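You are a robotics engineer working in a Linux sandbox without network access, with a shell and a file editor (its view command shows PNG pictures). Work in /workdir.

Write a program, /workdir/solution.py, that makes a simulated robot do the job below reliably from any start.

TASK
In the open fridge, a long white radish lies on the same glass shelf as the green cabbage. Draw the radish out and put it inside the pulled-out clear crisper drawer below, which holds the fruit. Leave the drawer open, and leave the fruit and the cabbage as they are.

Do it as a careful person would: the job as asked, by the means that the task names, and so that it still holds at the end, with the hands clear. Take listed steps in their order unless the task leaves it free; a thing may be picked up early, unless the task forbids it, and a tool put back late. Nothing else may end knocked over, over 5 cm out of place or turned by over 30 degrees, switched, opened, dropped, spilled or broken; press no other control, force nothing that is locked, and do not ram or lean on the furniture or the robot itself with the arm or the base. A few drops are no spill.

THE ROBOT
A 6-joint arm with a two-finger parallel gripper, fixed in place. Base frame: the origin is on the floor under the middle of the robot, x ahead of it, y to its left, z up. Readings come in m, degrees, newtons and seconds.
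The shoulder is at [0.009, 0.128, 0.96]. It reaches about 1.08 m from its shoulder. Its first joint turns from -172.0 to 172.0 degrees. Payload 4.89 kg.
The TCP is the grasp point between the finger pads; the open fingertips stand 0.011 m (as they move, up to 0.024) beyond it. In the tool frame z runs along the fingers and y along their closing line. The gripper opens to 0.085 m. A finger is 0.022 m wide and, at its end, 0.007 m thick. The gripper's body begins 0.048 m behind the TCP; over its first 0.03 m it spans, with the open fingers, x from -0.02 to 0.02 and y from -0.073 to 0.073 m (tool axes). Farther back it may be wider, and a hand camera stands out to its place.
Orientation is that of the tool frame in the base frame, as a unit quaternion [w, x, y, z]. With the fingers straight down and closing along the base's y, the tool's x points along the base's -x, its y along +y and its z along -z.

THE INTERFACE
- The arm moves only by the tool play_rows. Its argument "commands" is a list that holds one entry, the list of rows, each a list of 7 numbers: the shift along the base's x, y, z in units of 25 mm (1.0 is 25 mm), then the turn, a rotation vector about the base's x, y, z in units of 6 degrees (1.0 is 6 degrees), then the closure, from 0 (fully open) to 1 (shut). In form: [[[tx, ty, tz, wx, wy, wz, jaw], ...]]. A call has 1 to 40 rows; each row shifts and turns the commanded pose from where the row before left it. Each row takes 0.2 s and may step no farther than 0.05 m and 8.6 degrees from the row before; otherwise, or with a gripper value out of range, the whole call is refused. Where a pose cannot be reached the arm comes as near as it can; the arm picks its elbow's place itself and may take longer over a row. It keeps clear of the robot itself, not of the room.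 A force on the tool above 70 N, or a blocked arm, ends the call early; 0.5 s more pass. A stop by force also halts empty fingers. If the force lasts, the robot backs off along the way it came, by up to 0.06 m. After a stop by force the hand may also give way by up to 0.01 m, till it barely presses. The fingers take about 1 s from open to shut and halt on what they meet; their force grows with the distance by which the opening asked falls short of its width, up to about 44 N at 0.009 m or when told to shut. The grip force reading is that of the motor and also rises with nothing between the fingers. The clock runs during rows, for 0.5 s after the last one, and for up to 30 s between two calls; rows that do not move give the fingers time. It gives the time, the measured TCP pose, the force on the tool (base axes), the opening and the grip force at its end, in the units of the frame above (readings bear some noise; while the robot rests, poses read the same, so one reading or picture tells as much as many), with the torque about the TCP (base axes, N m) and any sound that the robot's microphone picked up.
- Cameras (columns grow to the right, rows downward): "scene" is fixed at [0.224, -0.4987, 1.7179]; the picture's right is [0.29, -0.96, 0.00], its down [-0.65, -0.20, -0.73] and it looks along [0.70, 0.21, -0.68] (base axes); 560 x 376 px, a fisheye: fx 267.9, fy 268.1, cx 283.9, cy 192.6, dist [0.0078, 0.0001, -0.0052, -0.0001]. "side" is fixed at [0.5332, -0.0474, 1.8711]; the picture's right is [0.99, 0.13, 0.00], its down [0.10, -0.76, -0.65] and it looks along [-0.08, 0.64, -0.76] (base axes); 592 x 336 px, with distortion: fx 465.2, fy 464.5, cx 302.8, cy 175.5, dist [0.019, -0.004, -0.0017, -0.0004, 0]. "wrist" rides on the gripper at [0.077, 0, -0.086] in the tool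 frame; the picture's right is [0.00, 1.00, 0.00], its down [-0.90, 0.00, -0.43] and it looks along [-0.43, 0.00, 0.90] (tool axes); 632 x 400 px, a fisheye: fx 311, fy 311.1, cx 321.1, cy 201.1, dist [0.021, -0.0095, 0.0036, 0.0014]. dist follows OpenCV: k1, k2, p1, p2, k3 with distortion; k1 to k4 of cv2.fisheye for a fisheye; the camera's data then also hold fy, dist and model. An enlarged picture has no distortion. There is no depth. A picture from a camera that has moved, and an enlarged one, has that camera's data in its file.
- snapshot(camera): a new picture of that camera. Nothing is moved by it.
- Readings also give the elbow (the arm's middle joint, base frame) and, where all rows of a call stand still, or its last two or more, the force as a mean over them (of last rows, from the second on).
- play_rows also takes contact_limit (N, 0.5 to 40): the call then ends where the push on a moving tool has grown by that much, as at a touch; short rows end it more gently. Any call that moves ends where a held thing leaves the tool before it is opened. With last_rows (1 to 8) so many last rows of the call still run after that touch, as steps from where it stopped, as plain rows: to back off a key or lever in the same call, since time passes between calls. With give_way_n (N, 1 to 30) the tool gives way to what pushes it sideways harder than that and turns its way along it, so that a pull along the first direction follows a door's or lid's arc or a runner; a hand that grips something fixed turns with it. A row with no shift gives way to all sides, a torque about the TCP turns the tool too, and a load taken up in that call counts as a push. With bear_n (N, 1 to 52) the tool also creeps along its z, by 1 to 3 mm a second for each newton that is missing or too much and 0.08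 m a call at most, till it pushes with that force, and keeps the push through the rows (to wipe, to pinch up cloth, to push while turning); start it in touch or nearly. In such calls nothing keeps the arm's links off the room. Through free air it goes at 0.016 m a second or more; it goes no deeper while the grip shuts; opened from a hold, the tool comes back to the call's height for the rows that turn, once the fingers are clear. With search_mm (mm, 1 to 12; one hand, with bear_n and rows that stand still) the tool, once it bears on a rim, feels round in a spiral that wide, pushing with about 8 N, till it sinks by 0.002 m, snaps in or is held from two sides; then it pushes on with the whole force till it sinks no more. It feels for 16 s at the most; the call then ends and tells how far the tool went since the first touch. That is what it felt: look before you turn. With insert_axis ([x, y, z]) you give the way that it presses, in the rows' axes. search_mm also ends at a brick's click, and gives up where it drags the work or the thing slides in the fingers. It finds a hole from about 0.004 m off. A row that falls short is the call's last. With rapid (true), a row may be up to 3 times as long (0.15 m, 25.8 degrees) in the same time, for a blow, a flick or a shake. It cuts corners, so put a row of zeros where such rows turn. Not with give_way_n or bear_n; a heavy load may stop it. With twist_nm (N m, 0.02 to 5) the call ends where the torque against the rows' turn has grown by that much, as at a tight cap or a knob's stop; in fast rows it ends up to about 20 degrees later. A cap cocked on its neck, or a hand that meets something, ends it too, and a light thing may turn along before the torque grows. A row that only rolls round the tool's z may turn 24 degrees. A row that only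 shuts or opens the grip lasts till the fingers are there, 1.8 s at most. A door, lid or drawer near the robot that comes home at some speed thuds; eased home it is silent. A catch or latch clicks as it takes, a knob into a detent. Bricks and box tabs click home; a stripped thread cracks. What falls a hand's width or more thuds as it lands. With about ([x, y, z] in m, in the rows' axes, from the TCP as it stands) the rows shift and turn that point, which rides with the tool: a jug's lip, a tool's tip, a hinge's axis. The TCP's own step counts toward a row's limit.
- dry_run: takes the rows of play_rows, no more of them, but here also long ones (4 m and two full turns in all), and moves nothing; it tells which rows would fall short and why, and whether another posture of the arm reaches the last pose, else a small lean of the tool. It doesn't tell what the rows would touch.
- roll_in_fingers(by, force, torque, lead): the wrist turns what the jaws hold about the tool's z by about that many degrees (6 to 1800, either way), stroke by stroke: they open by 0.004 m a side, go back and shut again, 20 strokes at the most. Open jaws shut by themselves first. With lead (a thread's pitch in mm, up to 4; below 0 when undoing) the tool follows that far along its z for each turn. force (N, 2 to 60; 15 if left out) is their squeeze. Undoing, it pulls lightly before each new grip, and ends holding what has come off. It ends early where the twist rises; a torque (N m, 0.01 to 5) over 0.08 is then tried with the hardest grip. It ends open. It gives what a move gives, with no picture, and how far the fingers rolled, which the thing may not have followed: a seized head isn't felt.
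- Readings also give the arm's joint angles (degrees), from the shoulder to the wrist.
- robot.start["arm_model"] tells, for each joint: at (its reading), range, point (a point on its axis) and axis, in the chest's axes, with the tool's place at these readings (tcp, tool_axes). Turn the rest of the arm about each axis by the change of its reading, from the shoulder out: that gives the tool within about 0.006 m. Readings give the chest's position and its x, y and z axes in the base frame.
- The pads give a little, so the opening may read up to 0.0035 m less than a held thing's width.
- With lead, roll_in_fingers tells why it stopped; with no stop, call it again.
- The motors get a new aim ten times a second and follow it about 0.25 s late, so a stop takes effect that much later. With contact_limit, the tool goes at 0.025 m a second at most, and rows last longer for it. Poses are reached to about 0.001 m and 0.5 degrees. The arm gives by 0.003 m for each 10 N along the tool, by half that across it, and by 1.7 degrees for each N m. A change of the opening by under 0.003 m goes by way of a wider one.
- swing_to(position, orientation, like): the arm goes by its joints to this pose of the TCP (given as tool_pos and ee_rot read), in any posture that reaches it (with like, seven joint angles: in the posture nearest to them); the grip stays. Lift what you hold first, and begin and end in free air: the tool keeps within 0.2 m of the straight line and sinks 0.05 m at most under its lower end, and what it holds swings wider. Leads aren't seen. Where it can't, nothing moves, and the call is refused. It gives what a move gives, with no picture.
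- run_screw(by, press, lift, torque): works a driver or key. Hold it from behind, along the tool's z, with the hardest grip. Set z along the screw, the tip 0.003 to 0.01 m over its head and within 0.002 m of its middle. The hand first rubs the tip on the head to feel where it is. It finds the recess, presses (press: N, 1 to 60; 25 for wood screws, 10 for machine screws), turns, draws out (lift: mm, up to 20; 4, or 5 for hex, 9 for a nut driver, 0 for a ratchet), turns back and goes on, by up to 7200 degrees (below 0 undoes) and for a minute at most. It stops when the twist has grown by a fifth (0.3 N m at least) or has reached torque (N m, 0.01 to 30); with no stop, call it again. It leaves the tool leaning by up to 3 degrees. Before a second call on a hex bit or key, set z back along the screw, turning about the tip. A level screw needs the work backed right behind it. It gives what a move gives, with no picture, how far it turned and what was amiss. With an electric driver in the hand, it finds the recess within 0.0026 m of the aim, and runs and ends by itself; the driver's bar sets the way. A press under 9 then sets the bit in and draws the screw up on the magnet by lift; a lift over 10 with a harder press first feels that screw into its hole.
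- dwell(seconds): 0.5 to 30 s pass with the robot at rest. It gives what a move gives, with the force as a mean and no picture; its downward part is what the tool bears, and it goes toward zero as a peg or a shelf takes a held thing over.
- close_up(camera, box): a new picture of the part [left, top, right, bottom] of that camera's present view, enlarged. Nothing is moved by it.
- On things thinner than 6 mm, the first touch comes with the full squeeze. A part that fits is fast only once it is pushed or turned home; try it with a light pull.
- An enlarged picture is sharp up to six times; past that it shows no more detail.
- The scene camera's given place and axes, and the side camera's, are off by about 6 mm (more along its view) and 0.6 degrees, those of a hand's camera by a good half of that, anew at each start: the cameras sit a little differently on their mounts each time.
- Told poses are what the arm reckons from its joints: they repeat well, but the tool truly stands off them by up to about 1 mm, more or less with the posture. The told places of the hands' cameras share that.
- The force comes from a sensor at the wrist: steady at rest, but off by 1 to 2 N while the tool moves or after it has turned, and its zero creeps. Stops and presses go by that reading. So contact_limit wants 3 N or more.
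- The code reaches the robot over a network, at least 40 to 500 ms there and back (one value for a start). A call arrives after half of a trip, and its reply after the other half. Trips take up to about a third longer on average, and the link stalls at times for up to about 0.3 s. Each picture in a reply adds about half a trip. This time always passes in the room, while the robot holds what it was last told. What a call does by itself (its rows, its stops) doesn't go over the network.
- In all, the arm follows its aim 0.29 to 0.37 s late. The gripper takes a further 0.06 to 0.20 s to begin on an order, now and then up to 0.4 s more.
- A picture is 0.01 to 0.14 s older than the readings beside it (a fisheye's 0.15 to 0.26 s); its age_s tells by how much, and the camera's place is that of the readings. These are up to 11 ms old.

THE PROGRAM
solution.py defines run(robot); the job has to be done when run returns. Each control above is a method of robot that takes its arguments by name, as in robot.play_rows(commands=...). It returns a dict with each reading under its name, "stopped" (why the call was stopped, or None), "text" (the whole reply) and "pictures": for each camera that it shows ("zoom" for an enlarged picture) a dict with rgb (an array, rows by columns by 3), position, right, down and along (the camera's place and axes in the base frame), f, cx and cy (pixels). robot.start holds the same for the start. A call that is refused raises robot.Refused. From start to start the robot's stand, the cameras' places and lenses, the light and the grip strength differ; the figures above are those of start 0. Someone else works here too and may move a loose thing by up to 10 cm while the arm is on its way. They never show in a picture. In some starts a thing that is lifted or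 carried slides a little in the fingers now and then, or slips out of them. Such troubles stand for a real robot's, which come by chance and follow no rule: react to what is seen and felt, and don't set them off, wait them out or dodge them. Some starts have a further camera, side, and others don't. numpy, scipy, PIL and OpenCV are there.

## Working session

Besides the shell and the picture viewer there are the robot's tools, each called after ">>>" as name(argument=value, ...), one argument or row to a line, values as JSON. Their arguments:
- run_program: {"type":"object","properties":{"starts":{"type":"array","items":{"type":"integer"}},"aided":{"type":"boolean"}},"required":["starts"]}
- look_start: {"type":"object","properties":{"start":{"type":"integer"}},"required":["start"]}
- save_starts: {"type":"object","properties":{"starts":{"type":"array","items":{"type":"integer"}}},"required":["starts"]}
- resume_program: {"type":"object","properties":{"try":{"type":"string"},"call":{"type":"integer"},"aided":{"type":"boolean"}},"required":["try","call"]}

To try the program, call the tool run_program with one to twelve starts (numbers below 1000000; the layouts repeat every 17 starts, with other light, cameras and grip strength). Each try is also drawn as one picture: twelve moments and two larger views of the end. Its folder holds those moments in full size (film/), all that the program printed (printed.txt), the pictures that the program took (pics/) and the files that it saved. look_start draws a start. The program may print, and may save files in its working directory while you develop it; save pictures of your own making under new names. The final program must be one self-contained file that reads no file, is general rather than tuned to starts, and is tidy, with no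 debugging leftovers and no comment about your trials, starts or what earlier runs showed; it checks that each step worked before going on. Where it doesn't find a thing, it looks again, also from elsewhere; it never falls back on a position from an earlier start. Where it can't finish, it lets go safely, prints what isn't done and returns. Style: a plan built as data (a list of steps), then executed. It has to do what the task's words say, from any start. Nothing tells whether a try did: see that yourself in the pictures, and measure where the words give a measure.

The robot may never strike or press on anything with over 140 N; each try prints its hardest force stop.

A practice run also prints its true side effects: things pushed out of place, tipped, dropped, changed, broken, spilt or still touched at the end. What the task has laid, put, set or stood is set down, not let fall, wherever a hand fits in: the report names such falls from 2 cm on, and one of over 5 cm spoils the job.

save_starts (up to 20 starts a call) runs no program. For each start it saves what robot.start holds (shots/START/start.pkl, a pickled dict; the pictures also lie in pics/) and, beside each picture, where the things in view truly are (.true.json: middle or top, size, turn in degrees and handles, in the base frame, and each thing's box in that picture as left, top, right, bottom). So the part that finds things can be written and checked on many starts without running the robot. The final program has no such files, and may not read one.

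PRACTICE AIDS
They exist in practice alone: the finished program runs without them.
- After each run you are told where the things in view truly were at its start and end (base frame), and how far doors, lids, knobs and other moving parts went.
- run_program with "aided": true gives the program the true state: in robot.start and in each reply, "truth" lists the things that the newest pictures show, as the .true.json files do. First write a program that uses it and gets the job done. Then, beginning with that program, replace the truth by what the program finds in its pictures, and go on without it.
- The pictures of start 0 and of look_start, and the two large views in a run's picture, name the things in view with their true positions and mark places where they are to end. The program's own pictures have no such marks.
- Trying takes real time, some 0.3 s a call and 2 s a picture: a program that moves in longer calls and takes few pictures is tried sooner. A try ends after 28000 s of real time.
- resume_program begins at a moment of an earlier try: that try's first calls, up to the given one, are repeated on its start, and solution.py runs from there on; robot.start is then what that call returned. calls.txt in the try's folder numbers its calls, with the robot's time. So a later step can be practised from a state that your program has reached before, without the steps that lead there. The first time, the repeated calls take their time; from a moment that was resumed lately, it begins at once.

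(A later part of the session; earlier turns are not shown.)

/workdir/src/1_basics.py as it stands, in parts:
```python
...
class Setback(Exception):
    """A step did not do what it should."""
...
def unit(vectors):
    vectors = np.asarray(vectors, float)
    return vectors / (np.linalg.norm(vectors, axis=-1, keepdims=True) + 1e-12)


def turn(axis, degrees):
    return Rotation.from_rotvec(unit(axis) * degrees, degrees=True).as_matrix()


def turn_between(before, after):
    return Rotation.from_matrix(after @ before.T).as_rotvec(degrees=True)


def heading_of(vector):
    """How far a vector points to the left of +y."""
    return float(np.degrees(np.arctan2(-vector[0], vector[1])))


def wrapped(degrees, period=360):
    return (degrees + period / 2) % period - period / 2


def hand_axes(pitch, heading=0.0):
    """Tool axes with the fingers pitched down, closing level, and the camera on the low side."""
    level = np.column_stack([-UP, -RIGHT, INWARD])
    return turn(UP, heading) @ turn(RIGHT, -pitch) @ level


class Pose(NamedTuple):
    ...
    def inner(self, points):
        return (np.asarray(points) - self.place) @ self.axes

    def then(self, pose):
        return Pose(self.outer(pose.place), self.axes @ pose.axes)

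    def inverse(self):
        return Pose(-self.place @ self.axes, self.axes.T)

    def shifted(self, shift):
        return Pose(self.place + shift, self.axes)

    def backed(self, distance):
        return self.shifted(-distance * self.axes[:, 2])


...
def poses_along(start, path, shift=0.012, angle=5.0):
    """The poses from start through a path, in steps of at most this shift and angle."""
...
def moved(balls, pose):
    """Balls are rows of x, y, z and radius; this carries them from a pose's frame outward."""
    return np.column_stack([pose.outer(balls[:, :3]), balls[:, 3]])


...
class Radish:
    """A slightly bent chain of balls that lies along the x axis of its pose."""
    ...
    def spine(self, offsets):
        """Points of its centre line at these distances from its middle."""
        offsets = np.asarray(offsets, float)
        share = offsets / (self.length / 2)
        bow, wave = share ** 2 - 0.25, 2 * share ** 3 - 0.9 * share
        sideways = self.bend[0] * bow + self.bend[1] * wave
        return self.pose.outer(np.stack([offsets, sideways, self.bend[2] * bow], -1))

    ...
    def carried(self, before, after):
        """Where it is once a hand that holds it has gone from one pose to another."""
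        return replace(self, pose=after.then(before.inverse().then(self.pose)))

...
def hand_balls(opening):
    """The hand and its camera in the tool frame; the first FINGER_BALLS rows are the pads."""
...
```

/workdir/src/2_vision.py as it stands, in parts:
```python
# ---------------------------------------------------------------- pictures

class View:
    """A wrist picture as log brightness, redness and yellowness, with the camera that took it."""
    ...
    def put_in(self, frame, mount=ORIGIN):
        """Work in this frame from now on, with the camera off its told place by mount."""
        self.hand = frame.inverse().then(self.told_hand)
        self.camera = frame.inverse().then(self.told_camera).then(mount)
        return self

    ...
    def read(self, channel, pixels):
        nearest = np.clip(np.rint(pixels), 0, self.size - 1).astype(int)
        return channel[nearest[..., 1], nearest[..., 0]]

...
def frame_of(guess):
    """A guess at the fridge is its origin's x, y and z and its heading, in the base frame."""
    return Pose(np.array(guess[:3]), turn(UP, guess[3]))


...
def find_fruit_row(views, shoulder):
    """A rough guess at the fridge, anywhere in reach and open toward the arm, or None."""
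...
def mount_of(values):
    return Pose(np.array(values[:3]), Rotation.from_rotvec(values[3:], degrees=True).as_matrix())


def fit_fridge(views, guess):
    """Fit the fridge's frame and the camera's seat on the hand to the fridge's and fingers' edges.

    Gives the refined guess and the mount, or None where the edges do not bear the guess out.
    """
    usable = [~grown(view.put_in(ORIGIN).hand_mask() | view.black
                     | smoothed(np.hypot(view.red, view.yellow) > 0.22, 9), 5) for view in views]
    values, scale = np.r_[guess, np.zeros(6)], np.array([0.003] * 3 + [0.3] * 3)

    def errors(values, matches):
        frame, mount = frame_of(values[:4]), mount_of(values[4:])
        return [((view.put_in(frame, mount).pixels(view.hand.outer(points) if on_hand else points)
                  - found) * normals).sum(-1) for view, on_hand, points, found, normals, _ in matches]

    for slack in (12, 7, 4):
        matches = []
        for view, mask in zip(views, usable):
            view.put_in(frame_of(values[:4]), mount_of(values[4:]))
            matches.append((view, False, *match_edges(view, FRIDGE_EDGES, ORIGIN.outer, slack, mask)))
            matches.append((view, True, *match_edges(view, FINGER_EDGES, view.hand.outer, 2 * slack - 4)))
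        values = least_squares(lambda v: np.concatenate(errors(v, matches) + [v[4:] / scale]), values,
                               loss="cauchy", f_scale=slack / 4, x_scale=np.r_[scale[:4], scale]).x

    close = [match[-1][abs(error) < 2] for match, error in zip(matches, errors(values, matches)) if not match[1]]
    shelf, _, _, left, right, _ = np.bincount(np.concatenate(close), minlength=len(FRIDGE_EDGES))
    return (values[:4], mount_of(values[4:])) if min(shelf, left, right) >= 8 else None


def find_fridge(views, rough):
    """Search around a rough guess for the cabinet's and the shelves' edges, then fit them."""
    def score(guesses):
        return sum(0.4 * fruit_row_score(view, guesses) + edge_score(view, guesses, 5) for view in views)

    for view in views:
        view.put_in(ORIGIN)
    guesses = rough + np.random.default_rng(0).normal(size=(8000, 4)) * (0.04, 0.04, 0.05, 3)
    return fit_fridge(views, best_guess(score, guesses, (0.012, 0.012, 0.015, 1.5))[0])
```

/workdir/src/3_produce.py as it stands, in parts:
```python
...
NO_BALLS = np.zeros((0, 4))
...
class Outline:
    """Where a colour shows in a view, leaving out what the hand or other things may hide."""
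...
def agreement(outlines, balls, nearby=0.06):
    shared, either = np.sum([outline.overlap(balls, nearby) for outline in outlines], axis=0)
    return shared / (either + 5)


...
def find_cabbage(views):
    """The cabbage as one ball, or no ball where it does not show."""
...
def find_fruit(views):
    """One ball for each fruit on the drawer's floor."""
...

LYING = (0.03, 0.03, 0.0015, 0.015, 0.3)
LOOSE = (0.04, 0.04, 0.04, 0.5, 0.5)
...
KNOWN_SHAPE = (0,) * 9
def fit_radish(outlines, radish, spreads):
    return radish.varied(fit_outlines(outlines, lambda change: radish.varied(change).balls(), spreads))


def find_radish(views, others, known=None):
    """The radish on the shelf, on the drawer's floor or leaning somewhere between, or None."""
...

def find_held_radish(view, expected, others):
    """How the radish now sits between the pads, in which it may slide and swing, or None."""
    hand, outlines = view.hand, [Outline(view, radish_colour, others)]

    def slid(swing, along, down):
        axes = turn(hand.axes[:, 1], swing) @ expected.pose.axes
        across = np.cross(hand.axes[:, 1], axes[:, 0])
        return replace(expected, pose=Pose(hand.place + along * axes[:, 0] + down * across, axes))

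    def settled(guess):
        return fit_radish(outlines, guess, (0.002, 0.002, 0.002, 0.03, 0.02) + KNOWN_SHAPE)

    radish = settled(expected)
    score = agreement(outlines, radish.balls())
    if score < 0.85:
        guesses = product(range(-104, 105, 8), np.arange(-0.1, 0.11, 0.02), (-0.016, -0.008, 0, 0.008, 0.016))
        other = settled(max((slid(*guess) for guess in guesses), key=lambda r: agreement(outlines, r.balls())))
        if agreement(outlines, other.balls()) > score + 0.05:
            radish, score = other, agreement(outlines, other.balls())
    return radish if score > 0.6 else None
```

```bash
cd /workdir && python - <<'E'
s=open('src/2_vision.py').read()
s=s.replace('''def fit_fridge(views, guess):
''','''def fit_fridge(views, guess, sides=2):
''')
s=s.replace('''    return (values[:4], mount_of(values[4:])) if min(shelf, left, right) >= 8 else None
''','''    seen = shelf >= 8 and sum(count >= 8 for count in (left, right)) >= sides
    return (values[:4], mount_of(values[4:])) if seen else None
''')
s=s.replace("(0.012, 0.012, 0.015, 1.5))[0])","(0.012, 0.012, 0.015, 1.5))[0], sides=1)")
open('src/2_vision.py','w').write(s)
s=open('src/3_produce.py').read()
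a=s.index('def find_held_radish')
s=s[:a]+'''def confirm_radish(view, expected, others):
    """The radish at or very near its expected place, or None where it is not there."""
    outlines = [Outline(view, radish_colour, others)]
    radish = fit_radish(outlines, expected, NUDGED + KNOWN_SHAPE)
    near = np.linalg.norm(radish.middle - expected.middle) < 0.015
    return radish if near and agreement(outlines, radish.balls()) > 0.75 else None


def find_held_radish(view, expected, others):
    """How the radish now sits between the pads, in which it may slide and swing, or None."""
    hand, outlines = view.hand, [Outline(view, radish_colour, others)]

    def score(radish):
        return agreement(outlines, radish.balls())

    def slid(swing, along, down):
        axes = turn(hand.axes[:, 1], swing) @ expected.pose.axes
        across = np.cross(hand.axes[:, 1], axes[:, 0])
        return replace(expected, pose=Pose(hand.place + along * axes[:, 0] + down * across, axes))

    best = fit_radish(outlines, expected, SEATED + KNOWN_SHAPE)
    if score(best) < 0.87:
        slides = product(range(-104, 105, 8), np.arange(-0.1, 0.11, 0.02), (-0.016, -0.008, 0, 0.008, 0.016))
        guesses = sorted((slid(*slide) for slide in slides), key=score)[-5:]
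        other = max((fit_radish(outlines, guess, SLIPPED + KNOWN_SHAPE) for guess in guesses), key=score)
        if score(other) > score(best) + 0.05:
            best = other
    return best if score(best) > 0.6 else None


'''
s=s.replace('''LYING = (0.03''','''# How far a fit may change a radish, in the order of Radish.varied: first its pose, then its shape.
SEATED = (0.002, 0.002, 0.002, 0.03, 0.02)
NUDGED = (0.005, 0.005, 0.0005, 0.003, 0.02)
SLIPPED = (0.008, 0.008, 0.008, 0.1, 0.1)
LYING = (0.03''')
open('src/3_produce.py','w').write(s)
E
cat > src/4_room.py <<'E'
# ---------------------------------------------------------------- keeping clear

UPPER_ARM, FOREARM, WRIST_ASIDE, WRIST_LINK, WRIST_TO_TCP = 0.425, 0.392, 0.134, 0.1, 0.242
FULL_OPENING = 0.085
DOOR_SWING = 115


def door_boxes(side):
    """A door that stands wide open, and its bins."""
    mirror = np.diag([side, 1, 1])
    hinge = Pose(mirror @ (0.321, -0.228, 0), mirror @ turn(UP, DOOR_SWING))
    return [(hinge, (-0.33, -0.04, -0.3), (0, 0.07, 0.6)), (hinge, (-0.28, 0, -0.2), (-0.085, 0.135, 0.45))]


# Each box is a frame and its lowest and highest corner in that frame.
BOXES = door_boxes(1) + door_boxes(-1) + [(ORIGIN, low, high) for low, high in (
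    ((-0.26, 0.0, -0.008), (0.26, 0.31, 0.0)),                              # shelves
    ((-0.26, -0.028, 0.2), (0.26, 0.31, 0.21)),
    ((-0.26, -0.027, 0.328), (0.26, 0.31, 0.338)),
    ((-0.33, -0.21, 0.48), (0.33, 0.35, 0.6)),                              # ceiling
    ((-0.33, 0.31, -0.2), (0.33, 0.35, 0.6)),                               # walls
    ((-0.33, -0.2, -0.2), (-0.25, 0.35, 0.6)),
    ((0.25, -0.2, -0.2), (0.33, 0.35, 0.6)),
    ((-0.26, -0.31, -0.3), (0.26, 0.31, DRAWER_FLOOR)),                     # drawer
    ((-0.26, -0.31, -0.2), (0.26, DRAWER_FRONT, -0.005)),
    ((-0.26, DRAWER_BACK, -0.2), (0.26, DRAWER_BACK + 0.02, DRAWER_RIM)),
    ((-0.26, -0.31, -0.2), (-DRAWER_SIDE, DRAWER_BACK, DRAWER_RIM)),
    ((DRAWER_SIDE, -0.31, -0.2), (0.26, DRAWER_BACK, DRAWER_RIM)))]


def arm_balls(hand, shoulder):
    """The arm's links, elbow up, with the hand at this pose."""
    wrist = hand.backed(WRIST_TO_TCP).place
    x, y, _ = wrist - shoulder
    bearing = np.arctan2(y, x) - np.arcsin(min(1, WRIST_ASIDE / np.hypot(x, y)))
    side = np.array([-np.sin(bearing), np.cos(bearing), 0])
    link = unit(np.cross(hand.axes[:, 2], side))
    knuckle = wrist - WRIST_LINK * link
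    cuff = knuckle - WRIST_ASIDE * side
    span, toward = np.linalg.norm(cuff - shoulder), unit(cuff - shoulder)
    ahead = (UPPER_ARM ** 2 - FOREARM ** 2 + span ** 2) / (2 * span)
    elbow = shoulder + ahead * toward + np.sqrt(max(UPPER_ARM ** 2 - ahead ** 2, 0)) * np.cross(toward, side)
    links = ((shoulder + WRIST_ASIDE * side, elbow + WRIST_ASIDE * side, 0.06, 8), (elbow, cuff, 0.045, 14),
             (cuff - 0.02 * side, knuckle, 0.045, 6), (knuckle - 0.02 * link, wrist, 0.045, 5))
    return np.vstack([np.linspace([*start, radius], [*end, radius], count) for start, end, radius, count in links])


def ball_gaps(balls, others):
    """The least gap between some balls and each of the others."""
    distances = np.linalg.norm(balls[:, None, :3] - others[:, :3], axis=-1)
    return (distances - balls[:, None, 3] - others[:, 3]).min(axis=0)


def box_gaps(balls):
    """The least gap between some balls and each part of the fridge."""
    gaps = []
    for frame, low, high in BOXES:
        points = frame.inner(balls[:, :3])
        beyond = np.maximum(low - points, points - high)
        distances = np.linalg.norm(beyond.clip(0), axis=1) + beyond.max(axis=1).clip(None, 0)
        gaps.append((distances - balls[:, 3]).min())
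    return np.array(gaps)


class Option(NamedTuple):
    """A path for the hand, its gaps to the things around, and a cost (in m of gap) for choosing it."""
    path: list
    gaps: np.ndarray
    cost: float = 0.0

    @property
    def merit(self):
        """Roughly its least gap, but each tight spot counts and room beyond 4 cm does not."""
        return -0.006 * np.log(np.exp(-np.r_[self.gaps, 0.04] / 0.006).sum()) - self.cost


E
cat > src/5_arm.py <<'E'
# ---------------------------------------------------------------- moving the arm

# Paces: the longest shift and turn of one row.
BRISK, STEADY, GENTLE, CREEPING = (0.025, 6), (0.012, 4), (0.006, 3), (0.003, 1.5)


class Arm:
    """The robot's controls, with poses in the fridge's frame once that has been found."""

    def __init__(self, robot):
        self.robot, self.reading = robot, robot.start
        self.frame = self.mount = ORIGIN
        self.aim = self.measured()
        self.closure = 0.0
        self.white = None
        self.base = np.add(robot.start["chest position"], robot.start["arm_model"]["point"][0])

    def measured(self):
        w, x, y, z = self.reading["ee_rot"]
        return Pose(np.array(self.reading["tool_pos"]), Rotation.from_quat([x, y, z, w]).as_matrix())

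    @property
    def hand(self):
        return self.frame.inverse().then(self.measured())

    @property
    def shoulder(self):
        return self.frame.inner(self.base)

    @property
    def opening(self):
        return self.reading["gripper_width"]

    @property
    def load(self):
        return -self.reading["contact_force"][2]

    @property
    def holding(self):
        return self.closure > 0 and self.opening > 0.04 and self.reading["finger_force"] > 8

    def rows(self, path, pace):
        """The rows for a path, each with the aim (base frame) at which it ends."""
        aims = [self.aim] + poses_along(self.aim, [self.frame.then(pose) for pose in path], *pace)
        return [(np.r_[(b.place - a.place) / 0.025, turn_between(a.axes, b.axes) / 6, self.closure].tolist(), b)
                for a, b in zip(aims, aims[1:])]

    def reaches(self, path):
        rows = self.rows(path, (0.04, 12))
        if len(rows) > 40:
            rows = self.rows(path, (1.0, 90))
        return "would fall short" not in self.robot.dry_run(commands=[[row for row, _ in rows]])["text"]

    def play(self, rows, **options):
        """Play rows; tells whether the call was stopped."""
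        self.reading = self.robot.play_rows(commands=[rows], **options)
        return bool(self.reading["stopped"])

    def move(self, path, pace, touch=None):
        """Follow a path. With touch (N), it ends where the hand meets something, and tells so."""
        held, rows = self.holding, self.rows(path, pace)
        options = {"contact_limit": touch} if touch else {}
        for first in range(0, len(rows), 40):
            part, aims = zip(*rows[first:first + 40])
            stopped = self.play(list(part), **options)
            short = np.linalg.norm(self.measured().place - aims[-1].place) > 0.012
            self.aim = self.measured() if stopped or short else aims[-1]
            if held and not self.holding:
                raise Setback("the radish slipped out of the fingers")
            if "leant on" in self.reading["text"]:
                raise Setback("the arm touched something")
            if stopped and touch:
                return True
            if stopped or short:
                raise Setback(self.reading["stopped"] or "the arm fell short of its aim")
        return False

    def grip(self, closure):
        self.closure = float(closure)
        self.play([[0, 0, 0, 0, 0, 0, self.closure]])

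    def look(self):
        self.play([[0, 0, 0, 0, 0, 0, self.closure]])
        picture = self.robot.snapshot(camera="wrist")["pictures"]["wrist"]
        return View(picture, self.measured(), self.opening, self.white).put_in(self.frame, self.mount)


E
cat > src/6_job.py <<'E'
# ---------------------------------------------------------------- the job

SHELF_LOOKS = [Pose(np.array(place), hand_axes(pitch, heading)) for place, pitch, heading in (
    ((-0.04, -0.21, 0.16), 75, 0), ((0.05, -0.125, 0.15), 68, 0), ((-0.07, -0.125, 0.125), 60, -25))]
DRAWER_LOOKS = [Pose(np.array(place), hand_axes(pitch, heading)) for place, pitch, heading in (
    ((0.06, -0.13, 0.125), 90, 0), ((-0.04, -0.16, 0.125), 88, 0))]

REST_MARGIN = 0.022     # how far behind the shelf's edge the radish's middle stays when it is let go
LEVEL = 8               # the slope up to which a radish counts as lying flat


class Job:
    """What is known so far, and the choice of paths that keep clear of it."""

    def __init__(self, robot):
        self.arm = Arm(robot)
        self.views = [View(robot.start["pictures"]["wrist"], self.arm.measured(), self.arm.opening)]
        self.fridge = None
        self.cabbage = self.fruit = NO_BALLS
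        self.radish = self.picked_at = None
        self.empty_load = 0.0
        self.set_down = False

    @property
    def others(self):
        return np.vstack([self.cabbage, self.fruit])

    def gaps(self, poses, held=None):
        """The least gaps of the arm and the open hand at these poses, with or without held balls."""
        body = hand_balls(FULL_OPENING)
        if held is not None:
            body = np.vstack([body, held])
        balls = np.vstack([moved(body, pose) for pose in poses]
                          + [arm_balls(pose, self.arm.shoulder) for pose in poses[::-2]])
        return np.r_[box_gaps(balls), ball_gaps(balls, self.others)]

    def radish_gap(self, poses, body):
        if self.radish is None:
            return 1.0
        return ball_gaps(np.vstack([moved(body, pose) for pose in poses]), self.radish.balls()).min()

    def held_balls(self):
        return moved(self.radish.balls(), self.arm.hand.inverse())

    def choose(self, options, least):
        """The path of the best option that is in reach and keeps at least this gap, or None."""
        roomy = sorted((option for option in options if option.gaps.min() >= least), key=lambda o: -o.merit)
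        return next((option.path for option in roomy[:40] if self.arm.reaches(option.path)), None)

    def travel(self, goal):
        """Take the empty hand to a pose, straight or by way of the free space over the drawer."""
        def gaps(poses):
            return np.r_[self.gaps(poses), self.radish_gap(poses, hand_balls(FULL_OPENING))]

        def above(pose, depth):
            return Pose(np.array([pose.place[0], min(pose.place[1], depth), max(pose.place[2], 0.125)]), pose.axes)

        hand = self.arm.hand
        paths = [[goal]] + [[above(hand, out), above(goal, back), goal] for out, back in product((0.3, -0.12), repeat=2)]
        paths += [[above(hand, -0.12), SHELF_LOOKS[0], above(goal, -0.12), goal]]
        options = [Option(path, gaps(poses_along(hand, path)), 0.004 * len(path)) for path in paths]
        path = self.choose(options, min(0.008, gaps([hand]).min() - 0.002, gaps([goal]).min() - 0.002))
        if path is None:
            raise Setback("there is no clear way for the hand")
        self.arm.move(path, BRISK)

    def look_from(self, poses):
        views = []
        for pose in poses:
            self.travel(pose)
            views.append(self.arm.look())
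        return views

    def approaches(self, grasp, cost=0.0):
        """Ways in to a grasp from a stand-off, along the fingers or flatter."""
        body = hand_balls(FULL_OPENING)
        behind_fingers = body[body[:, 2] < -0.075]
        for flatter in (0, 15, 30):
            back = turn(grasp.axes[:, 1], -flatter) @ grasp.axes[:, 2]
            poses = [grasp.shifted(-distance * back) for distance in np.linspace(0.08 + flatter / 1500, 0, 7)]
            gaps = np.r_[self.gaps(poses), self.radish_gap(poses, behind_fingers) + 0.006]
            yield Option([poses[0], grasp], gaps, cost + flatter / 20000)

    def grasps(self, offsets, pitches, cost_of):
        """Ways to take the radish between the pads, at these distances before its middle."""
        for way, offset, pitch in product((1, -1), offsets, pitches):
            behind, place, ahead = self.radish.spine(way * (np.array([-0.06, 0, 0.06]) - offset))
            grasp = Pose(place, hand_axes(pitch, heading_of(ahead - behind)))
            if self.gaps([grasp]).min() > 0:
                yield from self.approaches(grasp, cost_of(offset, pitch))

    def middle_grasp(self):
        """A way to a grip at which the radish hangs level, or None."""
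        pitches = (57, 59, 61, 64, 70, 80, 90)
        return self.choose(self.grasps((0, 0.005, 0.01), pitches, lambda offset, _: 0.4 * offset), 0.006)

    def take(self, path):
        """Go to a stand-off, make sure that the radish is still there, move in and close on it."""
        stand_off, grasp = path
        self.travel(stand_off)
        seen = confirm_radish(self.arm.look(), self.radish, self.others)
        if seen is None:
            raise Setback("the radish is no longer where it was seen")
        offset = self.radish.pose.inner(grasp.place)[0]
        grasp, self.radish = grasp.shifted(seen.spine(offset) - self.radish.spine(offset)), seen
        self.empty_load = self.arm.load
        self.arm.move([grasp], GENTLE, touch=5)
        if np.linalg.norm(self.arm.hand.place - grasp.place) > 0.005:
            raise Setback("the hand met something on its way to the radish")
        if confirm_radish(self.arm.look(), seen, self.others) is None:
            raise Setback("the radish is not between the fingers")
        self.arm.grip(1)
        if not self.arm.holding:
            raise Setback("the fingers closed on nothing")
        self.picked_at, self.set_down = self.arm.hand, False

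    def bring(self, path, pace, touch=None):
        """Move with the radish in the hand; tells whether it touched something."""
        before = self.arm.hand
        try:
            return self.arm.move(path, pace, touch)
        finally:
            self.radish = self.radish.carried(before, self.arm.hand)

    def still_seated(self):
        """Look how the radish sits in the hand; tells whether that is as it was."""
        view, expected = self.arm.look(), self.radish
        if not self.arm.holding:
            raise Setback("the radish slipped out of the fingers")
        self.radish = find_held_radish(view, expected, self.others) or expected
        slide = np.linalg.norm(self.radish.balls() - expected.balls(), axis=1).max()
        if slide > 0.02:
            print(f"The radish slid in the fingers and now slopes by {self.radish.slope:.0f} degrees.")
        return slide <= 0.02


def on_shelf(radish):
    return radish.slope < 2 * LEVEL and radish.middle[1] > 0 and radish.middle[2] > 0


def in_drawer(radish):
    x, y, z, radius = radish.balls().T
    return bool(np.all((abs(x) < DRAWER_SIDE) & (DRAWER_FRONT < y) & (y < DRAWER_BACK) & (z + radius < DRAWER_RIM)))


def height_over_floor(radish):
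    balls = radish.balls()
    return (balls[:, 2] - balls[:, 3]).min() - DRAWER_FLOOR


def levelling(hand, radish):
    """The hand's arc that lays a sloping radish flat about its low end, and the radish after it.

    The hand turns along until it points straight down; for the rest the radish swings in the pads.
    """
    hinge, ends = hand.axes[:, 1], radish.balls()[[0, -1], :3]
    forward = unit(np.cross(hinge, UP))
    low, high = ends[np.argsort(ends[:, 2])]
    rise = np.degrees(np.arctan2((high - low)[2], (high - low) @ forward))
    rise = rise if rise < 110 else rise - 180
    pitch = np.degrees(np.arctan2(-hand.axes[2, 2], hand.axes[:, 2] @ forward))
    follow = np.clip(rise, 0, max(90 - pitch, 0))
    rest = RADISH_RADIUS - (low[2] - DRAWER_FLOOR - height_over_floor(radish))

    def swung(pose, share):
        swing = turn(hinge, share * rise)
        return Pose(low + swing @ (pose.place - low) + share ** 3 * rest * UP, swing @ pose.axes)

    arc = [Pose(swung(hand, share).place, turn(hinge, share * follow) @ hand.axes)
           for share in np.linspace(0, 1, 2 + int(abs(rise) / 10))[1:]]
    return arc, replace(radish, pose=swung(radish.pose, 1))


def landings(job):
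    """Hand poses at which the radish touches the drawer's floor with room to lie: the best each way round."""
    hand = job.arm.hand
    arc, flat = levelling(hand, job.radish)
    lying = Pose(flat.middle, turn(UP, heading_of(np.cross(hand.axes[:, 1], UP))))
    held_now, held_flat = job.held_balls(), moved(flat.balls(), arc[-1].inverse())
    for across in (-90, 90):
        options = []
        for x, y, skew in product((0, -0.035, 0.035, -0.07, 0.07), np.arange(-0.145, -0.05, 0.015), (0, -20, 20)):
            spot = Pose(np.array([x, y, DRAWER_FLOOR + RADISH_RADIUS]), turn(UP, across + skew))
            landing, laid = (spot.then(lying.inverse().then(pose)) for pose in (hand, arc[-1]))
            gaps = np.minimum(job.gaps([landing.shifted(h * UP) for h in np.arange(0.02, 0.15, 0.025)], held_now),
                              job.gaps([laid.shifted(0.02 * UP)], held_flat))
            options.append(Option([landing], gaps, 0.05 * abs(x) + abs(skew) / 5000))
        yield max(options, key=lambda option: option.merit)


def carry_options(job):
    """Ways to swing the radish out from where it is to a place over a landing."""
    hand, held = job.arm.hand, job.held_balls()
    least_rise = max(0.0, 0.012 - height_over_floor(job.radish))
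    for landing in landings(job):
        goal = landing.path[0]
        way = (goal.place - hand.place) * (1, 1, 0)
        spin = heading_of(np.cross(goal.axes[:, 1], UP)) - heading_of(np.cross(hand.axes[:, 1], UP))
        for rise, aside in product((0, 0.08, 0.2), (0, -0.02, 0.02, -0.05, 0.05)):
            path = [Pose(hand.place + drawn * way + bowed * aside * RIGHT + (least_rise + rise) * UP,
                         turn(UP, turned * spin) @ hand.axes)
                    for drawn, turned, bowed in ((0, 0, 0.5), (0.4, 0.15, 0.8), (0.95, 0.55, 1), (1, 1, 0))]
            gaps = np.r_[job.gaps(poses_along(path[0], path), held), landing.gaps]
            yield Option(path, gaps, landing.cost + 0.1 * (rise + abs(aside)) + abs(spin) / 20000)


# ---------------------------------------------------------------- the steps

def spot_fridge(job):
    """Find the fruit drawer from where the arm starts, turning the hand to look around if need be."""
    arm, start = job.arm, job.arm.hand
    outward = unit((start.place - arm.shoulder) * (1, 1, 0))
    for tilt, spin in ((0, 0), (12, 0), (0, 45), (0, -45)):
        if tilt or spin:
            axes = turn(np.cross(outward, UP), tilt) @ turn(UP, spin) @ start.axes
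            arm.move([Pose(start.place, axes)], STEADY, touch=12)
            job.views.append(arm.look())
        job.fridge = find_fruit_row([view.put_in(ORIGIN) for view in job.views], arm.base)
        if job.fridge is not None:
            arm.frame = frame_of(job.fridge)
            return
    raise Setback("the fruit drawer is not in sight")


def face_fridge(job):
    """Swing round the arm's base to the gap between the doors and look in."""
    arm, start = job.arm, job.arm.hand
    reach = (start.place - arm.shoulder) * (1, 1, 0)
    heading = heading_of(SHELF_LOOKS[0].place - arm.shoulder)
    swing, spin = wrapped(heading - heading_of(reach)), turn_between(start.axes, hand_axes(90, heading))
    path = [Pose(start.place - reach + turn(UP, share * swing) @ reach, turn(spin, share * np.linalg.norm(spin)) @ start.axes)
            for share in np.linspace(0, 1, 7)[1:]]
    ahead = arm.shoulder + turn(UP, heading) @ (0, 0.46, 0)
    path.append(Pose(np.r_[ahead[:2], 0.23], hand_axes(62, heading)))
    if arm.move(path, BRISK, touch=20):
        arm.move([start], STEADY, touch=20)
        raise Setback("the hand met something in front of the fridge")
    job.views.append(arm.look())
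    found = find_fridge(job.views, job.fridge)
    if found is None:
        raise Setback("the fridge's shelves and sides do not show")
    job.fridge, arm.mount = found
    arm.frame = frame_of(job.fridge)


def measure_fridge(job):
    """Look at the shelf and into the drawer from several sides and fit the fridge to all of it."""
    arm = job.arm
    job.views += job.look_from(SHELF_LOOKS[:1] + DRAWER_LOOKS[::-1] + SHELF_LOOKS[1:])
    found = fit_fridge(job.views, job.fridge)
    if found is None:
        raise Setback("the fridge's edges do not agree between the pictures")
    job.fridge, arm.mount = found
    arm.frame, arm.white = frame_of(job.fridge), job.views[-1].white
    job.views = [view.put_in(arm.frame, arm.mount) for view in job.views[-5:]]


def find_produce(job):
    """Find the fruit, the cabbage and the radish, in new pictures unless fresh ones are at hand."""
    views = job.views or job.look_from(SHELF_LOOKS[:1] + DRAWER_LOOKS[::-1] + SHELF_LOOKS[1:])
    job.views = []
    job.cabbage, job.fruit = find_cabbage(views), find_fruit(views[1:3])
    radish = find_radish(views, job.others, job.radish)
    if radish is None or not len(job.cabbage) or not len(job.fruit):
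        raise Setback("the radish, the cabbage or the fruit does not show clearly")
    job.radish = radish


def draw_forward(job):
    """Where the shelf above bars a grip at its middle, slide the radish to the edge by its near end."""
    if not on_shelf(job.radish) or job.middle_grasp():
        return
    grasps = job.grasps((0.062, 0.075, 0.09), range(38, 63, 4), lambda offset, pitch: 0.2 * offset + abs(pitch - 54) / 2000)
    path = job.choose(grasps, 0.004)
    if path is None:
        raise Setback("the hand does not fit round the radish's near end")
    job.take(path)

    hand, middle = job.arm.hand, job.radish.middle
    heading = heading_of(hand.axes[:, 2])
    held = moved(job.radish.balls() + (0, 0, 0.02, 0), hand.inverse())
    options = []
    for aside in np.arange(-0.09, 0.091, 0.015):
        spot = Pose(np.array([middle[0] + aside, REST_MARGIN, middle[2] + 0.003]), turn(UP, np.clip(heading, -6, 6) - heading))
        goal = spot.then(hand.shifted(-middle))
        path = [hand.shifted((0.65 * aside, 0, 0.003)), goal]
        regrip = Pose(spot.place, hand_axes(55))
        options.append(Option(path, np.r_[job.gaps(poses_along(path[0], path), held), job.gaps([regrip])], 0.05 * abs(aside)))
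    path = job.choose(options, 0.002)
    if path is None or job.bring(path, GENTLE, touch=15):
        raise Setback("the radish does not slide freely to the shelf's edge")
    let_go(job)
    seen = confirm_radish(job.arm.look(), job.radish, job.others)
    if seen is None:
        raise Setback("the radish did not stay at the shelf's edge")
    job.radish = seen


def pick_up(job):
    """Grip the radish at its middle, or as near to that as a fallen one allows, and lift it a little."""
    shelved = on_shelf(job.radish)
    path = job.middle_grasp()
    if path is None and not shelved:
        offsets = np.arange(-0.09, 0.091, 0.015)
        path = job.choose(job.grasps(offsets, range(40, 101, 10), lambda offset, _: 0.3 * abs(offset)), 0.003)
    if path is None:
        raise Setback("the hand does not fit round the radish")
    job.take(path)
    job.bring([job.arm.hand.shifted((0, -0.01 * shelved, 0.013))], GENTLE)
    if job.still_seated() and job.arm.load - job.empty_load < 2:
        raise Setback("the hand does not bear the radish's weight")


def carry_over_drawer(job):
    """Swing the radish out over a free part of the drawer, planning anew whenever it has slid."""
    for _ in range(5):
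        path = job.choose(carry_options(job), 0.0)
        if path is None:
            raise Setback("there is no clear way to a free part of the drawer")
        if all(not job.bring([pose], STEADY) and job.still_seated() for pose in path):
            return
    raise Setback("the radish keeps sliding in the fingers")


def lower(job):
    """Go down until the drawer's floor is felt."""
    while height_over_floor(job.radish) > 0.035:
        drop = min(0.05, height_over_floor(job.radish) - 0.025)
        touched = job.bring([job.arm.hand.shifted(-drop * UP)], GENTLE, touch=7)
        if job.still_seated() and touched and height_over_floor(job.radish) > 0.035:
            raise Setback("something is in the way under the radish")
    if height_over_floor(job.radish) > 0.004 and not job.bring([job.arm.hand.shifted(-0.06 * UP)], CREEPING, touch=6):
        raise Setback("the drawer's floor was not felt")


def lay_flat(job):
    """Where only one end has landed, lower the other round it until the floor bears the whole radish."""
    for _ in range(5):
        job.still_seated()
        if job.radish.slope < LEVEL and height_over_floor(job.radish) < 0.008:
            job.set_down = True
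            return
        arc, _ = levelling(job.arm.hand, job.radish)
        job.bring(arc + [arc[-1].shifted(-0.02 * UP)], CREEPING, touch=7)
    raise Setback("the radish does not come to lie flat")


def let_go(job):
    """Open the hand and draw it back from the radish."""
    arm = job.arm
    arm.grip(0)
    if arm.opening < FULL_OPENING - 0.005:
        arm.grip(0)
    if job.radish_gap([arm.hand], hand_balls(FULL_OPENING)) < 0.02:
        ways_out = (option._replace(path=option.path[:1]) for option in job.approaches(arm.hand))
        path = job.choose(ways_out, -1.0)
        if path is None or arm.move(path, GENTLE, touch=10):
            raise Setback("the hand does not come clear of the radish")


def check_drawer(job):
    """See from above that the radish lies inside the drawer, and end with the hand well clear."""
    views = job.look_from(DRAWER_LOOKS + SHELF_LOOKS[:1])
    job.fruit = find_fruit(views[:2])
    radish = find_radish(views, job.others, job.radish)
    if radish is None or not in_drawer(radish):
        raise Setback("the radish is not seen lying inside the drawer")
    job.radish = radish


def make_safe(job):
    """After a setback, rest whatever is held on its shelf or in the drawer, and free the hand."""
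    def put_back(job):
        job.bring([job.picked_at.shifted((0, -0.008, 0.01)), job.picked_at], GENTLE, touch=10)

    over_shelf = job.arm.holding and job.radish.middle[2] > 0 and job.radish.balls()[:, 1].max() > -RADISH_RADIUS
    for action in ([put_back] if over_shelf else [lower, lay_flat]) + [let_go]:
        try:
            if job.arm.holding or action is let_go:
                action(job)
        except (Setback, job.arm.robot.Refused) as trouble:
            print(f"While letting go: {trouble}.")


class Step(NamedTuple):
    name: str
    action: Callable
    retry_from: Callable


PLAN = [
    Step("spot the fridge", spot_fridge, retry_from=spot_fridge),
    Step("face the fridge", face_fridge, retry_from=spot_fridge),
    Step("measure the fridge", measure_fridge, retry_from=face_fridge),
    Step("find the radish, the cabbage and the fruit", find_produce, retry_from=find_produce),
    Step("draw the radish to the shelf's edge", draw_forward, retry_from=find_produce),
    Step("pick the radish up", pick_up, retry_from=find_produce),
    Step("carry it over the drawer", carry_over_drawer, retry_from=find_produce),
    Step("lower it into the drawer", lower, retry_from=find_produce),
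    Step("lay it flat", lay_flat, retry_from=find_produce),
    Step("let go of it", let_go, retry_from=find_produce),
    Step("check the drawer", check_drawer, retry_from=find_produce),
]
MOST_SETBACKS = 6


def run(robot):
    job, actions = Job(robot), [step.action for step in PLAN]
    number = setbacks = 0
    while number < len(PLAN):
        step = PLAN[number]
        try:
            step.action(job)
            number += 1
        except (Setback, robot.Refused) as trouble:
            print(f"Could not {step.name}: {trouble}.")
            make_safe(job)
            setbacks += 1
            if setbacks > MOST_SETBACKS:
                print("Not done: " + "; ".join(step.name for step in PLAN[number:]) + ".")
                return
            number = actions.index(step.retry_from)
    print("Done: the radish lies in the open crisper drawer.")
E
cat > dev/hook.py <<'E'


# ---- dev hook
import builtins, pickle, time
np.set_printoptions(suppress=True,linewidth=220)
def LOG(*a):
    with open('log.txt','a') as f: builtins.print(*a,file=f)
def print(*a): builtins.print(*a); LOG('PRINT',*a)
def _rs(r): return None if r is None else f'mid {(r.middle*1000).round(0)} head {wrapped(heading_of(r.along),180):.0f} slope {r.slope:.0f} hf {height_over_floor(r)*1000:.0f}'
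def _ps(h):
    f=unit(np.cross(h.axes[:,1],UP)); return f'{(h.place*1000).round(0)} p{np.degrees(np.arctan2(-h.axes[2,2],h.axes[:,2]@f)):.0f} h{heading_of(f):.0f}'
_S={'shots':[],'K':{},'n':0}
def _track(arm,r):
    T=r.get('truth') or []; T=T['things'] if isinstance(T,dict) else T
    for t in T:
        if t['name'] in('white radish','cabbage','apple'):
            v=(np.array(t['centre']),t['yaw'],t['tilt']); o=_S['K'].get(t['name'])
            if o is None or np.abs(o[0]-v[0]).max()>0.002 or abs(o[1]-v[1])>1 or abs(o[2]-v[2])>1:
                _S['K'][t['name']]=v
                if o is not None: LOG('        TRUE',t['name'],(arm.frame.inner(v[0])*1000).round(0),v[1:])
_play=Arm.play
def play(s,rows,**o):
    r=_play(s,rows,**o); l=s.reading
    extra=[x[:170] for x in l['text'].split('\n') if 'stopped' not in x and x.split(':')[0] not in ('t','mean force','tool_pos','ee_rot','contact_force','ft_torque','gripper_width','finger_force','joint angles','elbow','chest position','chest axes','head pan, tilt',"joints allow a turn about the tool's z of")]
    if np.abs(np.array(rows)[:,:6]).max()>0 or extra or abs(l['gripper_width']-_S.get('w',0))>0.0005:
        LOG('   t',l['t'],len(rows),_ps(s.hand),'F',(np.array(l['contact_force'])@s.frame.axes).round(1),'w',l['gripper_width'],l['finger_force'],(l['stopped'] or '')[:50],extra or '')
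    _S['w']=l['gripper_width']; _track(s,l); return r
Arm.play=play
_look=Arm.look
def look(s):
    v=_look(s); _S['shots'].append(dict(pic=v.picture,hand=tuple(v.told_hand),opening=v.opening,white=s.white,frame=tuple(s.frame),mount=tuple(s.mount),step=_S.get('step'),t=s.reading['t'],others=_S['job'].others,radish=_S['job'].radish and (tuple(_S['job'].radish.pose),_S['job'].radish.length,_S['job'].radish.radii,_S['job'].radish.bend))); return v
Arm.look=look
_choose=Job.choose
def choose(s,options,least):
    t0=time.process_time(); options=list(options); p=_choose(s,options,least); o=[o for o in options if o.path is p]
    b=o[0] if o else max(options,key=lambda o:o.merit,default=None)
    LOG('  choose',len(options),'ok' if o else 'NONE',b and (round(b.gaps.min()*1000),int(b.gaps.argmin()),round(b.merit*1000,1),[_ps(q) for q in b.path]),round(time.process_time()-t0,1)); return p
Job.choose=choose
def _wrap(name):
    f=globals()[name]
    def g(*a,**k):
        r=f(*a,**k); v=a[0] if isinstance(a[0],list) else [a[0]]
        LOG('  ',name,'#%d'%(len(_S['shots'])-1),_rs(r),r and round(agreement([Outline(x,radish_colour,_S['job'].others) for x in v],r.balls()),2)); return r
    globals()[name]=g
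for _n in('find_radish','confirm_radish','find_held_radish'): _wrap(_n)
def _step(st):
    def g(job):
        _S['job']=job; _S['step']=st.name; LOG('STEP',st.name)
        if st.name in _BEFORE: _BEFORE[st.name](job)
        st.action(job)
    return g
_BEFORE={}
_W={st.action:_step(st) for st in PLAN}
PLAN=[Step(st.name,_W[st.action],_W[st.retry_from]) for st in PLAN]
_run=run
def run(robot):
    try: _run(robot)
    finally: pickle.dump(_S['shots'],open('views.pkl','wb'))
E
cat src/*.py dev/hook.py > solution.py; python -c "import solution"
```

```text
(no output)
```

>>> run_program(
  starts=[16],
  aided=true,
)

```text
start 16: the program ran to its end; ended at 107 s after 91 calls; force stops 0; side effects: none; picture: runs/012_start16/film.png
truly, at the start (base frame, m): white radish middle [0.549, 0.546, 1.198], turned -138.0 degrees; crisper top [0.39, 0.461, 0.989], turned -45.0 degrees; upper left door bin middle [-0.088, 0.498, 1.432], turned -173.0 degrees; left fridge door middle [-0.07, 0.578, 1.336], turned to 128.0 degrees (shut 0.0, open 130.0); sealing strip middle [-0.21, 0.502, 1.318], turned to 90.0 degrees (shut 0.0, open 90.0); lower left door bin middle [-0.088, 0.498, 1.077], turned -173.0 degrees; orange middle [0.186, 0.495, 1.023], turned -45.0 degrees; apple middle [0.259, 0.424, 1.021], turned -25.0 degrees; orange middle [0.311, 0.376, 1.026], turned 27.0 degrees; crisper drawer middle [0.348, 0.419, 1.049], slid to 0.25 (shut 0.0, open 0.25)
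truly, at the end (base frame, m): white radish middle [0.394, 0.454, 1.026], turned 138.0 degrees; crisper top [0.39, 0.461, 0.989], turned -45.0 degrees; crisper drawer middle [0.348, 0.419, 1.049], slid to 0.25 (shut 0.0, open 0.25); orange middle [0.311, 0.376, 1.026], turned 27.0 degrees; apple middle [0.259, 0.424, 1.021], turned -25.0 degrees; orange middle [0.36, 0.323, 1.024], turned 95.0 degrees; orange middle [0.186, 0.496, 1.023], turned -45.0 degrees; orange middle [0.418, 0.277, 1.023], turned 165.0 degrees; glass shelf middle [0.569, 0.641, 1.367], turned -45.0 degrees; cabbage middle [0.648, 0.48, 1.245], turned -45.0 degrees; leaf scrap middle [0.464, 0.418, 0.982], turned -45.0 degrees; glass shelf middle [0.57, 0.641, 1.495], turned -45.0 degrees; left fridge door middle [-0.07, 0.578, 1.336], turned to 128.0 degrees (shut 0.0, open 130.0); upper left door bin middle [-0.088, 0.498, 1.432], turned -173.0 degrees; glass shelf middle [0.579, 0.65, 1.159], turned -45.0 degrees; thermostat dial middle [0.525, 0.592, 1.63], turned to -22.5 degrees (shut -112.0, open 112.0)
truly, parts that move: left fridge door turns from 0 (shut) to 130 (open) degrees: 128 at the start, 128 to 128 on the way, 128 at the end; sealing strip turns from 0 (shut) to 90 (open) degrees: 90 at the start, 90 to 90 on the way, 90 at the end; crisper drawer slides from 0 (shut) to 250 (open) mm: 250 at the start, 250 to 250 on the way, 250 at the end; thermostat dial turns from -112 (shut) to 112 (open) degrees: -22.5 at the start, -22.5 to -22.5 on the way, -22.5 at the end; upper freezer drawer slides from 0 (shut) to 360 (open) mm: 0 at the start, 0 to 0 on the way, 0 at the end; right fridge door turns from 0 (shut) to 125 (open) degrees: 117 at the start, 117 to 117 on the way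, 117 at the end
Done: the radish lies in the open crisper drawer.
```

```bash
cd /workdir && cut -c1-250 $(ls -d runs/*_start16 | tail -1)/log.txt
```

```text
STEP spot the fridge
STEP face the fridge
   t 12.6 17 [ -29. -258.  230.] p62 h14 F [-0.6 -0.8  0.5] w 0.0851 0.1  
STEP measure the fridge
  choose 6 ok (48, 7, np.float64(34.6), ['[ -40. -210.  160.] p75 h-0']) 0.0
   t 16.3 4 [ -41. -210.  160.] p75 h-0 F [-0.7 -0.4  0.5] w 0.0851 0.0  
  choose 6 ok (32, 7, np.float64(27.0), ['[ -40. -160.  125.] p88 h-0']) 0.0
   t 18.9 3 [ -40. -160.  125.] p88 h-0 F [-0.2  0.1  0. ] w 0.0851 0.1  
  choose 6 ok (21, 0, np.float64(15.5), ['[  60. -130.  125.] p90 h-0']) 0.0
   t 21.8 5 [  60. -130.  124.] p90 h-0 F [-0.6  0.4 -0.3] w 0.0851 0.0  
  choose 6 ok (13, 1, np.float64(8.3), ['[  50. -125.  150.] p68 h-0']) 0.0
   t 24.5 4 [  50. -126.  150.] p68 h0 F [-0.6 -0.4  0. ] w 0.0851 0.0  
  choose 6 ok (24, 1, np.float64(19.0), ['[ -70. -125.  125.] p60 h-25']) 0.0
   t 27.4 5 [ -70. -125.  125.] p60 h-25 F [-0.1 -0.4  0.8] w 0.0851 0.1  
STEP find the radish, the cabbage and the fruit
   find_radish #5 mid [50. 57. 34.] head -6 slope 1 hf 172 0.93
STEP draw the radish to the shelf's edge
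  choose 0 NONE None 0.0
  choose 63 ok (25, 4, np.float64(5.6), ['[ 40. -65.  97.] p54 h-2', '[ 42. -18.  33.] p54 h-2']) 0.1
  choose 6 ok (35, 1, np.float64(25.0), ['[ 40. -65.  97.] p54 h-2']) 0.0
   t 31.3 6 [ 41. -65.  97.] p54 h-3 F [-0.3 -0.6  1.3] w 0.0851 0.0  
   confirm_radish #6 mid [50. 57. 34.] head -6 slope 1 hf 172 0.93
   t 36.4 14 [ 42. -17.  33.] p54 h-3 F [-0.2 -0.1 -0.1] w 0.0851 0.1  
   confirm_radish #7 mid [52. 58. 34.] head -6 slope 1 hf 172 0.86
   t 39.5 1 [ 42. -17.  33.] p54 h-3 F [0.1 0.4 2.5] w 0.0667 26.6  
  choose 13 ok (12, 27, np.float64(7.7), ['[ 13. -17.  36.] p54 h-3', '[ -3. -53.  36.] p54 h-3']) 0.0
   t 43.0 12 [ -1. -51.  35.] p54 h-3 F [ 0.4  1.4 -3.8] w 0.0667 26.4  
        TRUE white radish [ 8. 27. 37.] (-138.0, 1)
   t 44.8 1 [ -1. -51.  35.] p54 h-3 F [0.1 0.1 0.3] w 0.0851 0.0  
  choose 3 ok (42, 22, np.float64(35.4), ['[ -4. -98.  99.] p54 h-3']) 0.0
   t 48.7 13 [ -3. -97.  99.] p54 h-3 F [-0.1  0.4 -0.2] w 0.0851 0.1  
   confirm_radish #8 mid [ 7. 22. 35.] head -6 slope 1 hf 173 0.95
STEP pick the radish up
  choose 21 ok (11, 22, np.float64(2.4), ['[ -5. -76.  81.] p57 h-7', '[ 5. 12. 35.] p57 h-7']) 0.1
  choose 6 ok (24, 22, np.float64(19.8), ['[ -5. -76.  81.] p57 h-7']) 0.0
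   t 51.2 2 [ -4. -75.  80.] p57 h-7 F [-0.1  0.1 -0.2] w 0.0851 0.1  
   confirm_radish #9 mid [ 6. 23. 35.] head -6 slope 1 hf 173 0.94
   t 57.1 17 [ 6. 14. 34.] p57 h-7 F [-0.2 -0.2 -0.1] w 0.0851 0.0  
   confirm_radish #10 mid [ 7. 26. 34.] head -6 slope 1 hf 172 0.94
   t 60.2 1 [ 5. 14. 34.] p57 h-6 F [-0.4 -0.1  0. ] w 0.072 26.7  
   t 61.6 3 [ 6.  5. 46.] p57 h-7 F [-0.5 -0.4 -8. ] w 0.0715 26.1  
        TRUE white radish [10. 17. 48.] (-138.0, 0)
   find_held_radish #11 mid [ 8. 14. 44.] head -6 slope 2 hf 182 0.95
STEP carry it over the drawer
  choose 30 ok (10, 4, np.float64(1.8), ['[ 5.  5. 46.] p57 h-7', '[ -1. -43.  46.] p57 h-19', '[  -9. -108.   46.] p57 h-52', '[ -10. -114.   46.] p57 h-90']) 0.6
   t 64.3 1 [ 6.  6. 44.] p57 h-7 F [-0.3  0.1 -7.9] w 0.0715 26.2  
        TRUE white radish [10. 19. 46.] (-138.0, 0)
   find_held_radish #12 mid [ 8. 15. 42.] head -6 slope 1 hf 180 0.95
   t 66.9 4 [  0. -41.  44.] p57 h-19 F [-0.3  0.4 -8.2] w 0.072 26.2  
        TRUE white radish [  6. -30.  47.] (-151.0, 1)
   find_held_radish #13 mid [  3. -32.  41.] head -18 slope 1 hf 179 0.96
   t 70.6 9 [  -8. -107.   44.] p57 h-53 F [ 0.3  0.8 -8.1] w 0.072 26.1  
        TRUE white radish [   3. -101.   46.] (176.0, 0)
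   find_held_radish #14 mid [  -0. -101.   42.] head -52 slope 2 hf 180 0.97
   t 74.5 10 [  -9. -113.   44.] p57 h-90 F [ 0.5  0.6 -8.1] w 0.072 26.6  
        TRUE white radish [   4. -116.   47.] (138.0, 0)
   find_held_radish #15 mid [   1. -115.   42.] head -90 slope 2 hf 180 0.93
STEP lower it into the drawer
   t 78.5 9 [  -8. -113.   -7.] p57 h-90 F [ 0.4  0.3 -7.6] w 0.072 26.8  
        TRUE white radish [   4. -116.   -4.] (138.0, 0)
   find_held_radish #16 mid [   2. -115.   -9.] head 90 slope 2 hf 129 0.95
   t 82.4 9 [  -8. -112.  -59.] p57 h-90 F [ 0.1 -0.5 -8.3] w 0.072 26.2  
        TRUE white radish [   5. -115.  -57.] (138.0, 0)
   find_held_radish #17 mid [   6. -114.  -63.] head 88 slope 2 hf 74 0.95
   t 86.3 9 [  -7. -112. -110.] p57 h-90 F [ 0.2 -0.1 -7.9] w 0.072 26.1  
        TRUE white radish [   5. -114. -108.] (138.0, 0)
   find_held_radish #18 mid [   6. -115. -114.] head 89 slope 0 hf 23 0.9
   t 90.4 21 [  -6. -111. -137.] p57 h-90 F [-1.1 -0.3 -5.9] w 0.072 26.1 stopped in row 12: the force on the tool changed b 
        TRUE white radish [   7. -114. -135.] (138.0, 0)
STEP lay it flat
   find_held_radish #19 mid [   6. -115. -140.] head 88 slope 0 hf -3 0.91
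STEP let go of it
   t 92.9 1 [  -6. -111. -137.] p57 h-90 F [-0.2 -0.2  0.2] w 0.0851 0.1  
  choose 3 ok (10, 9, np.float64(5.9), ['[ -50. -111.  -70.] p57 h-90']) 0.0
   t 96.9 14 [ -50. -111.  -70.] p57 h-90 F [ 0.1  0.1 -0.4] w 0.0851 0.1  
STEP check the drawer
  choose 6 ok (20, 0, np.float64(11.7), ['[  60. -130.  125.] p90 h-0']) 0.0
   t 101.0 16 [  60. -131.  125.] p90 h0 F [-0.5 -0.2 -0.4] w 0.0851 0.1  
  choose 6 ok (30, 0, np.float64(23.2), ['[ -40. -160.  125.] p88 h-0']) 0.0
   t 103.9 5 [ -40. -160.  125.] p88 h0 F [-0.3 -0.3 -0.5] w 0.0851 0.1  
  choose 6 ok (32, 7, np.float64(26.9), ['[ -40. -210.  160.] p75 h-0']) 0.0
   t 106.4 3 [ -40. -211.  160.] p75 h0 F [-0.5  0.1 -0.4] w 0.0851 0.0  
   find_radish #22 mid [   8. -112. -136.] head -88 slope 0 hf 1 0.89
PRINT Done: the radish lies in the open crisper drawer.
```

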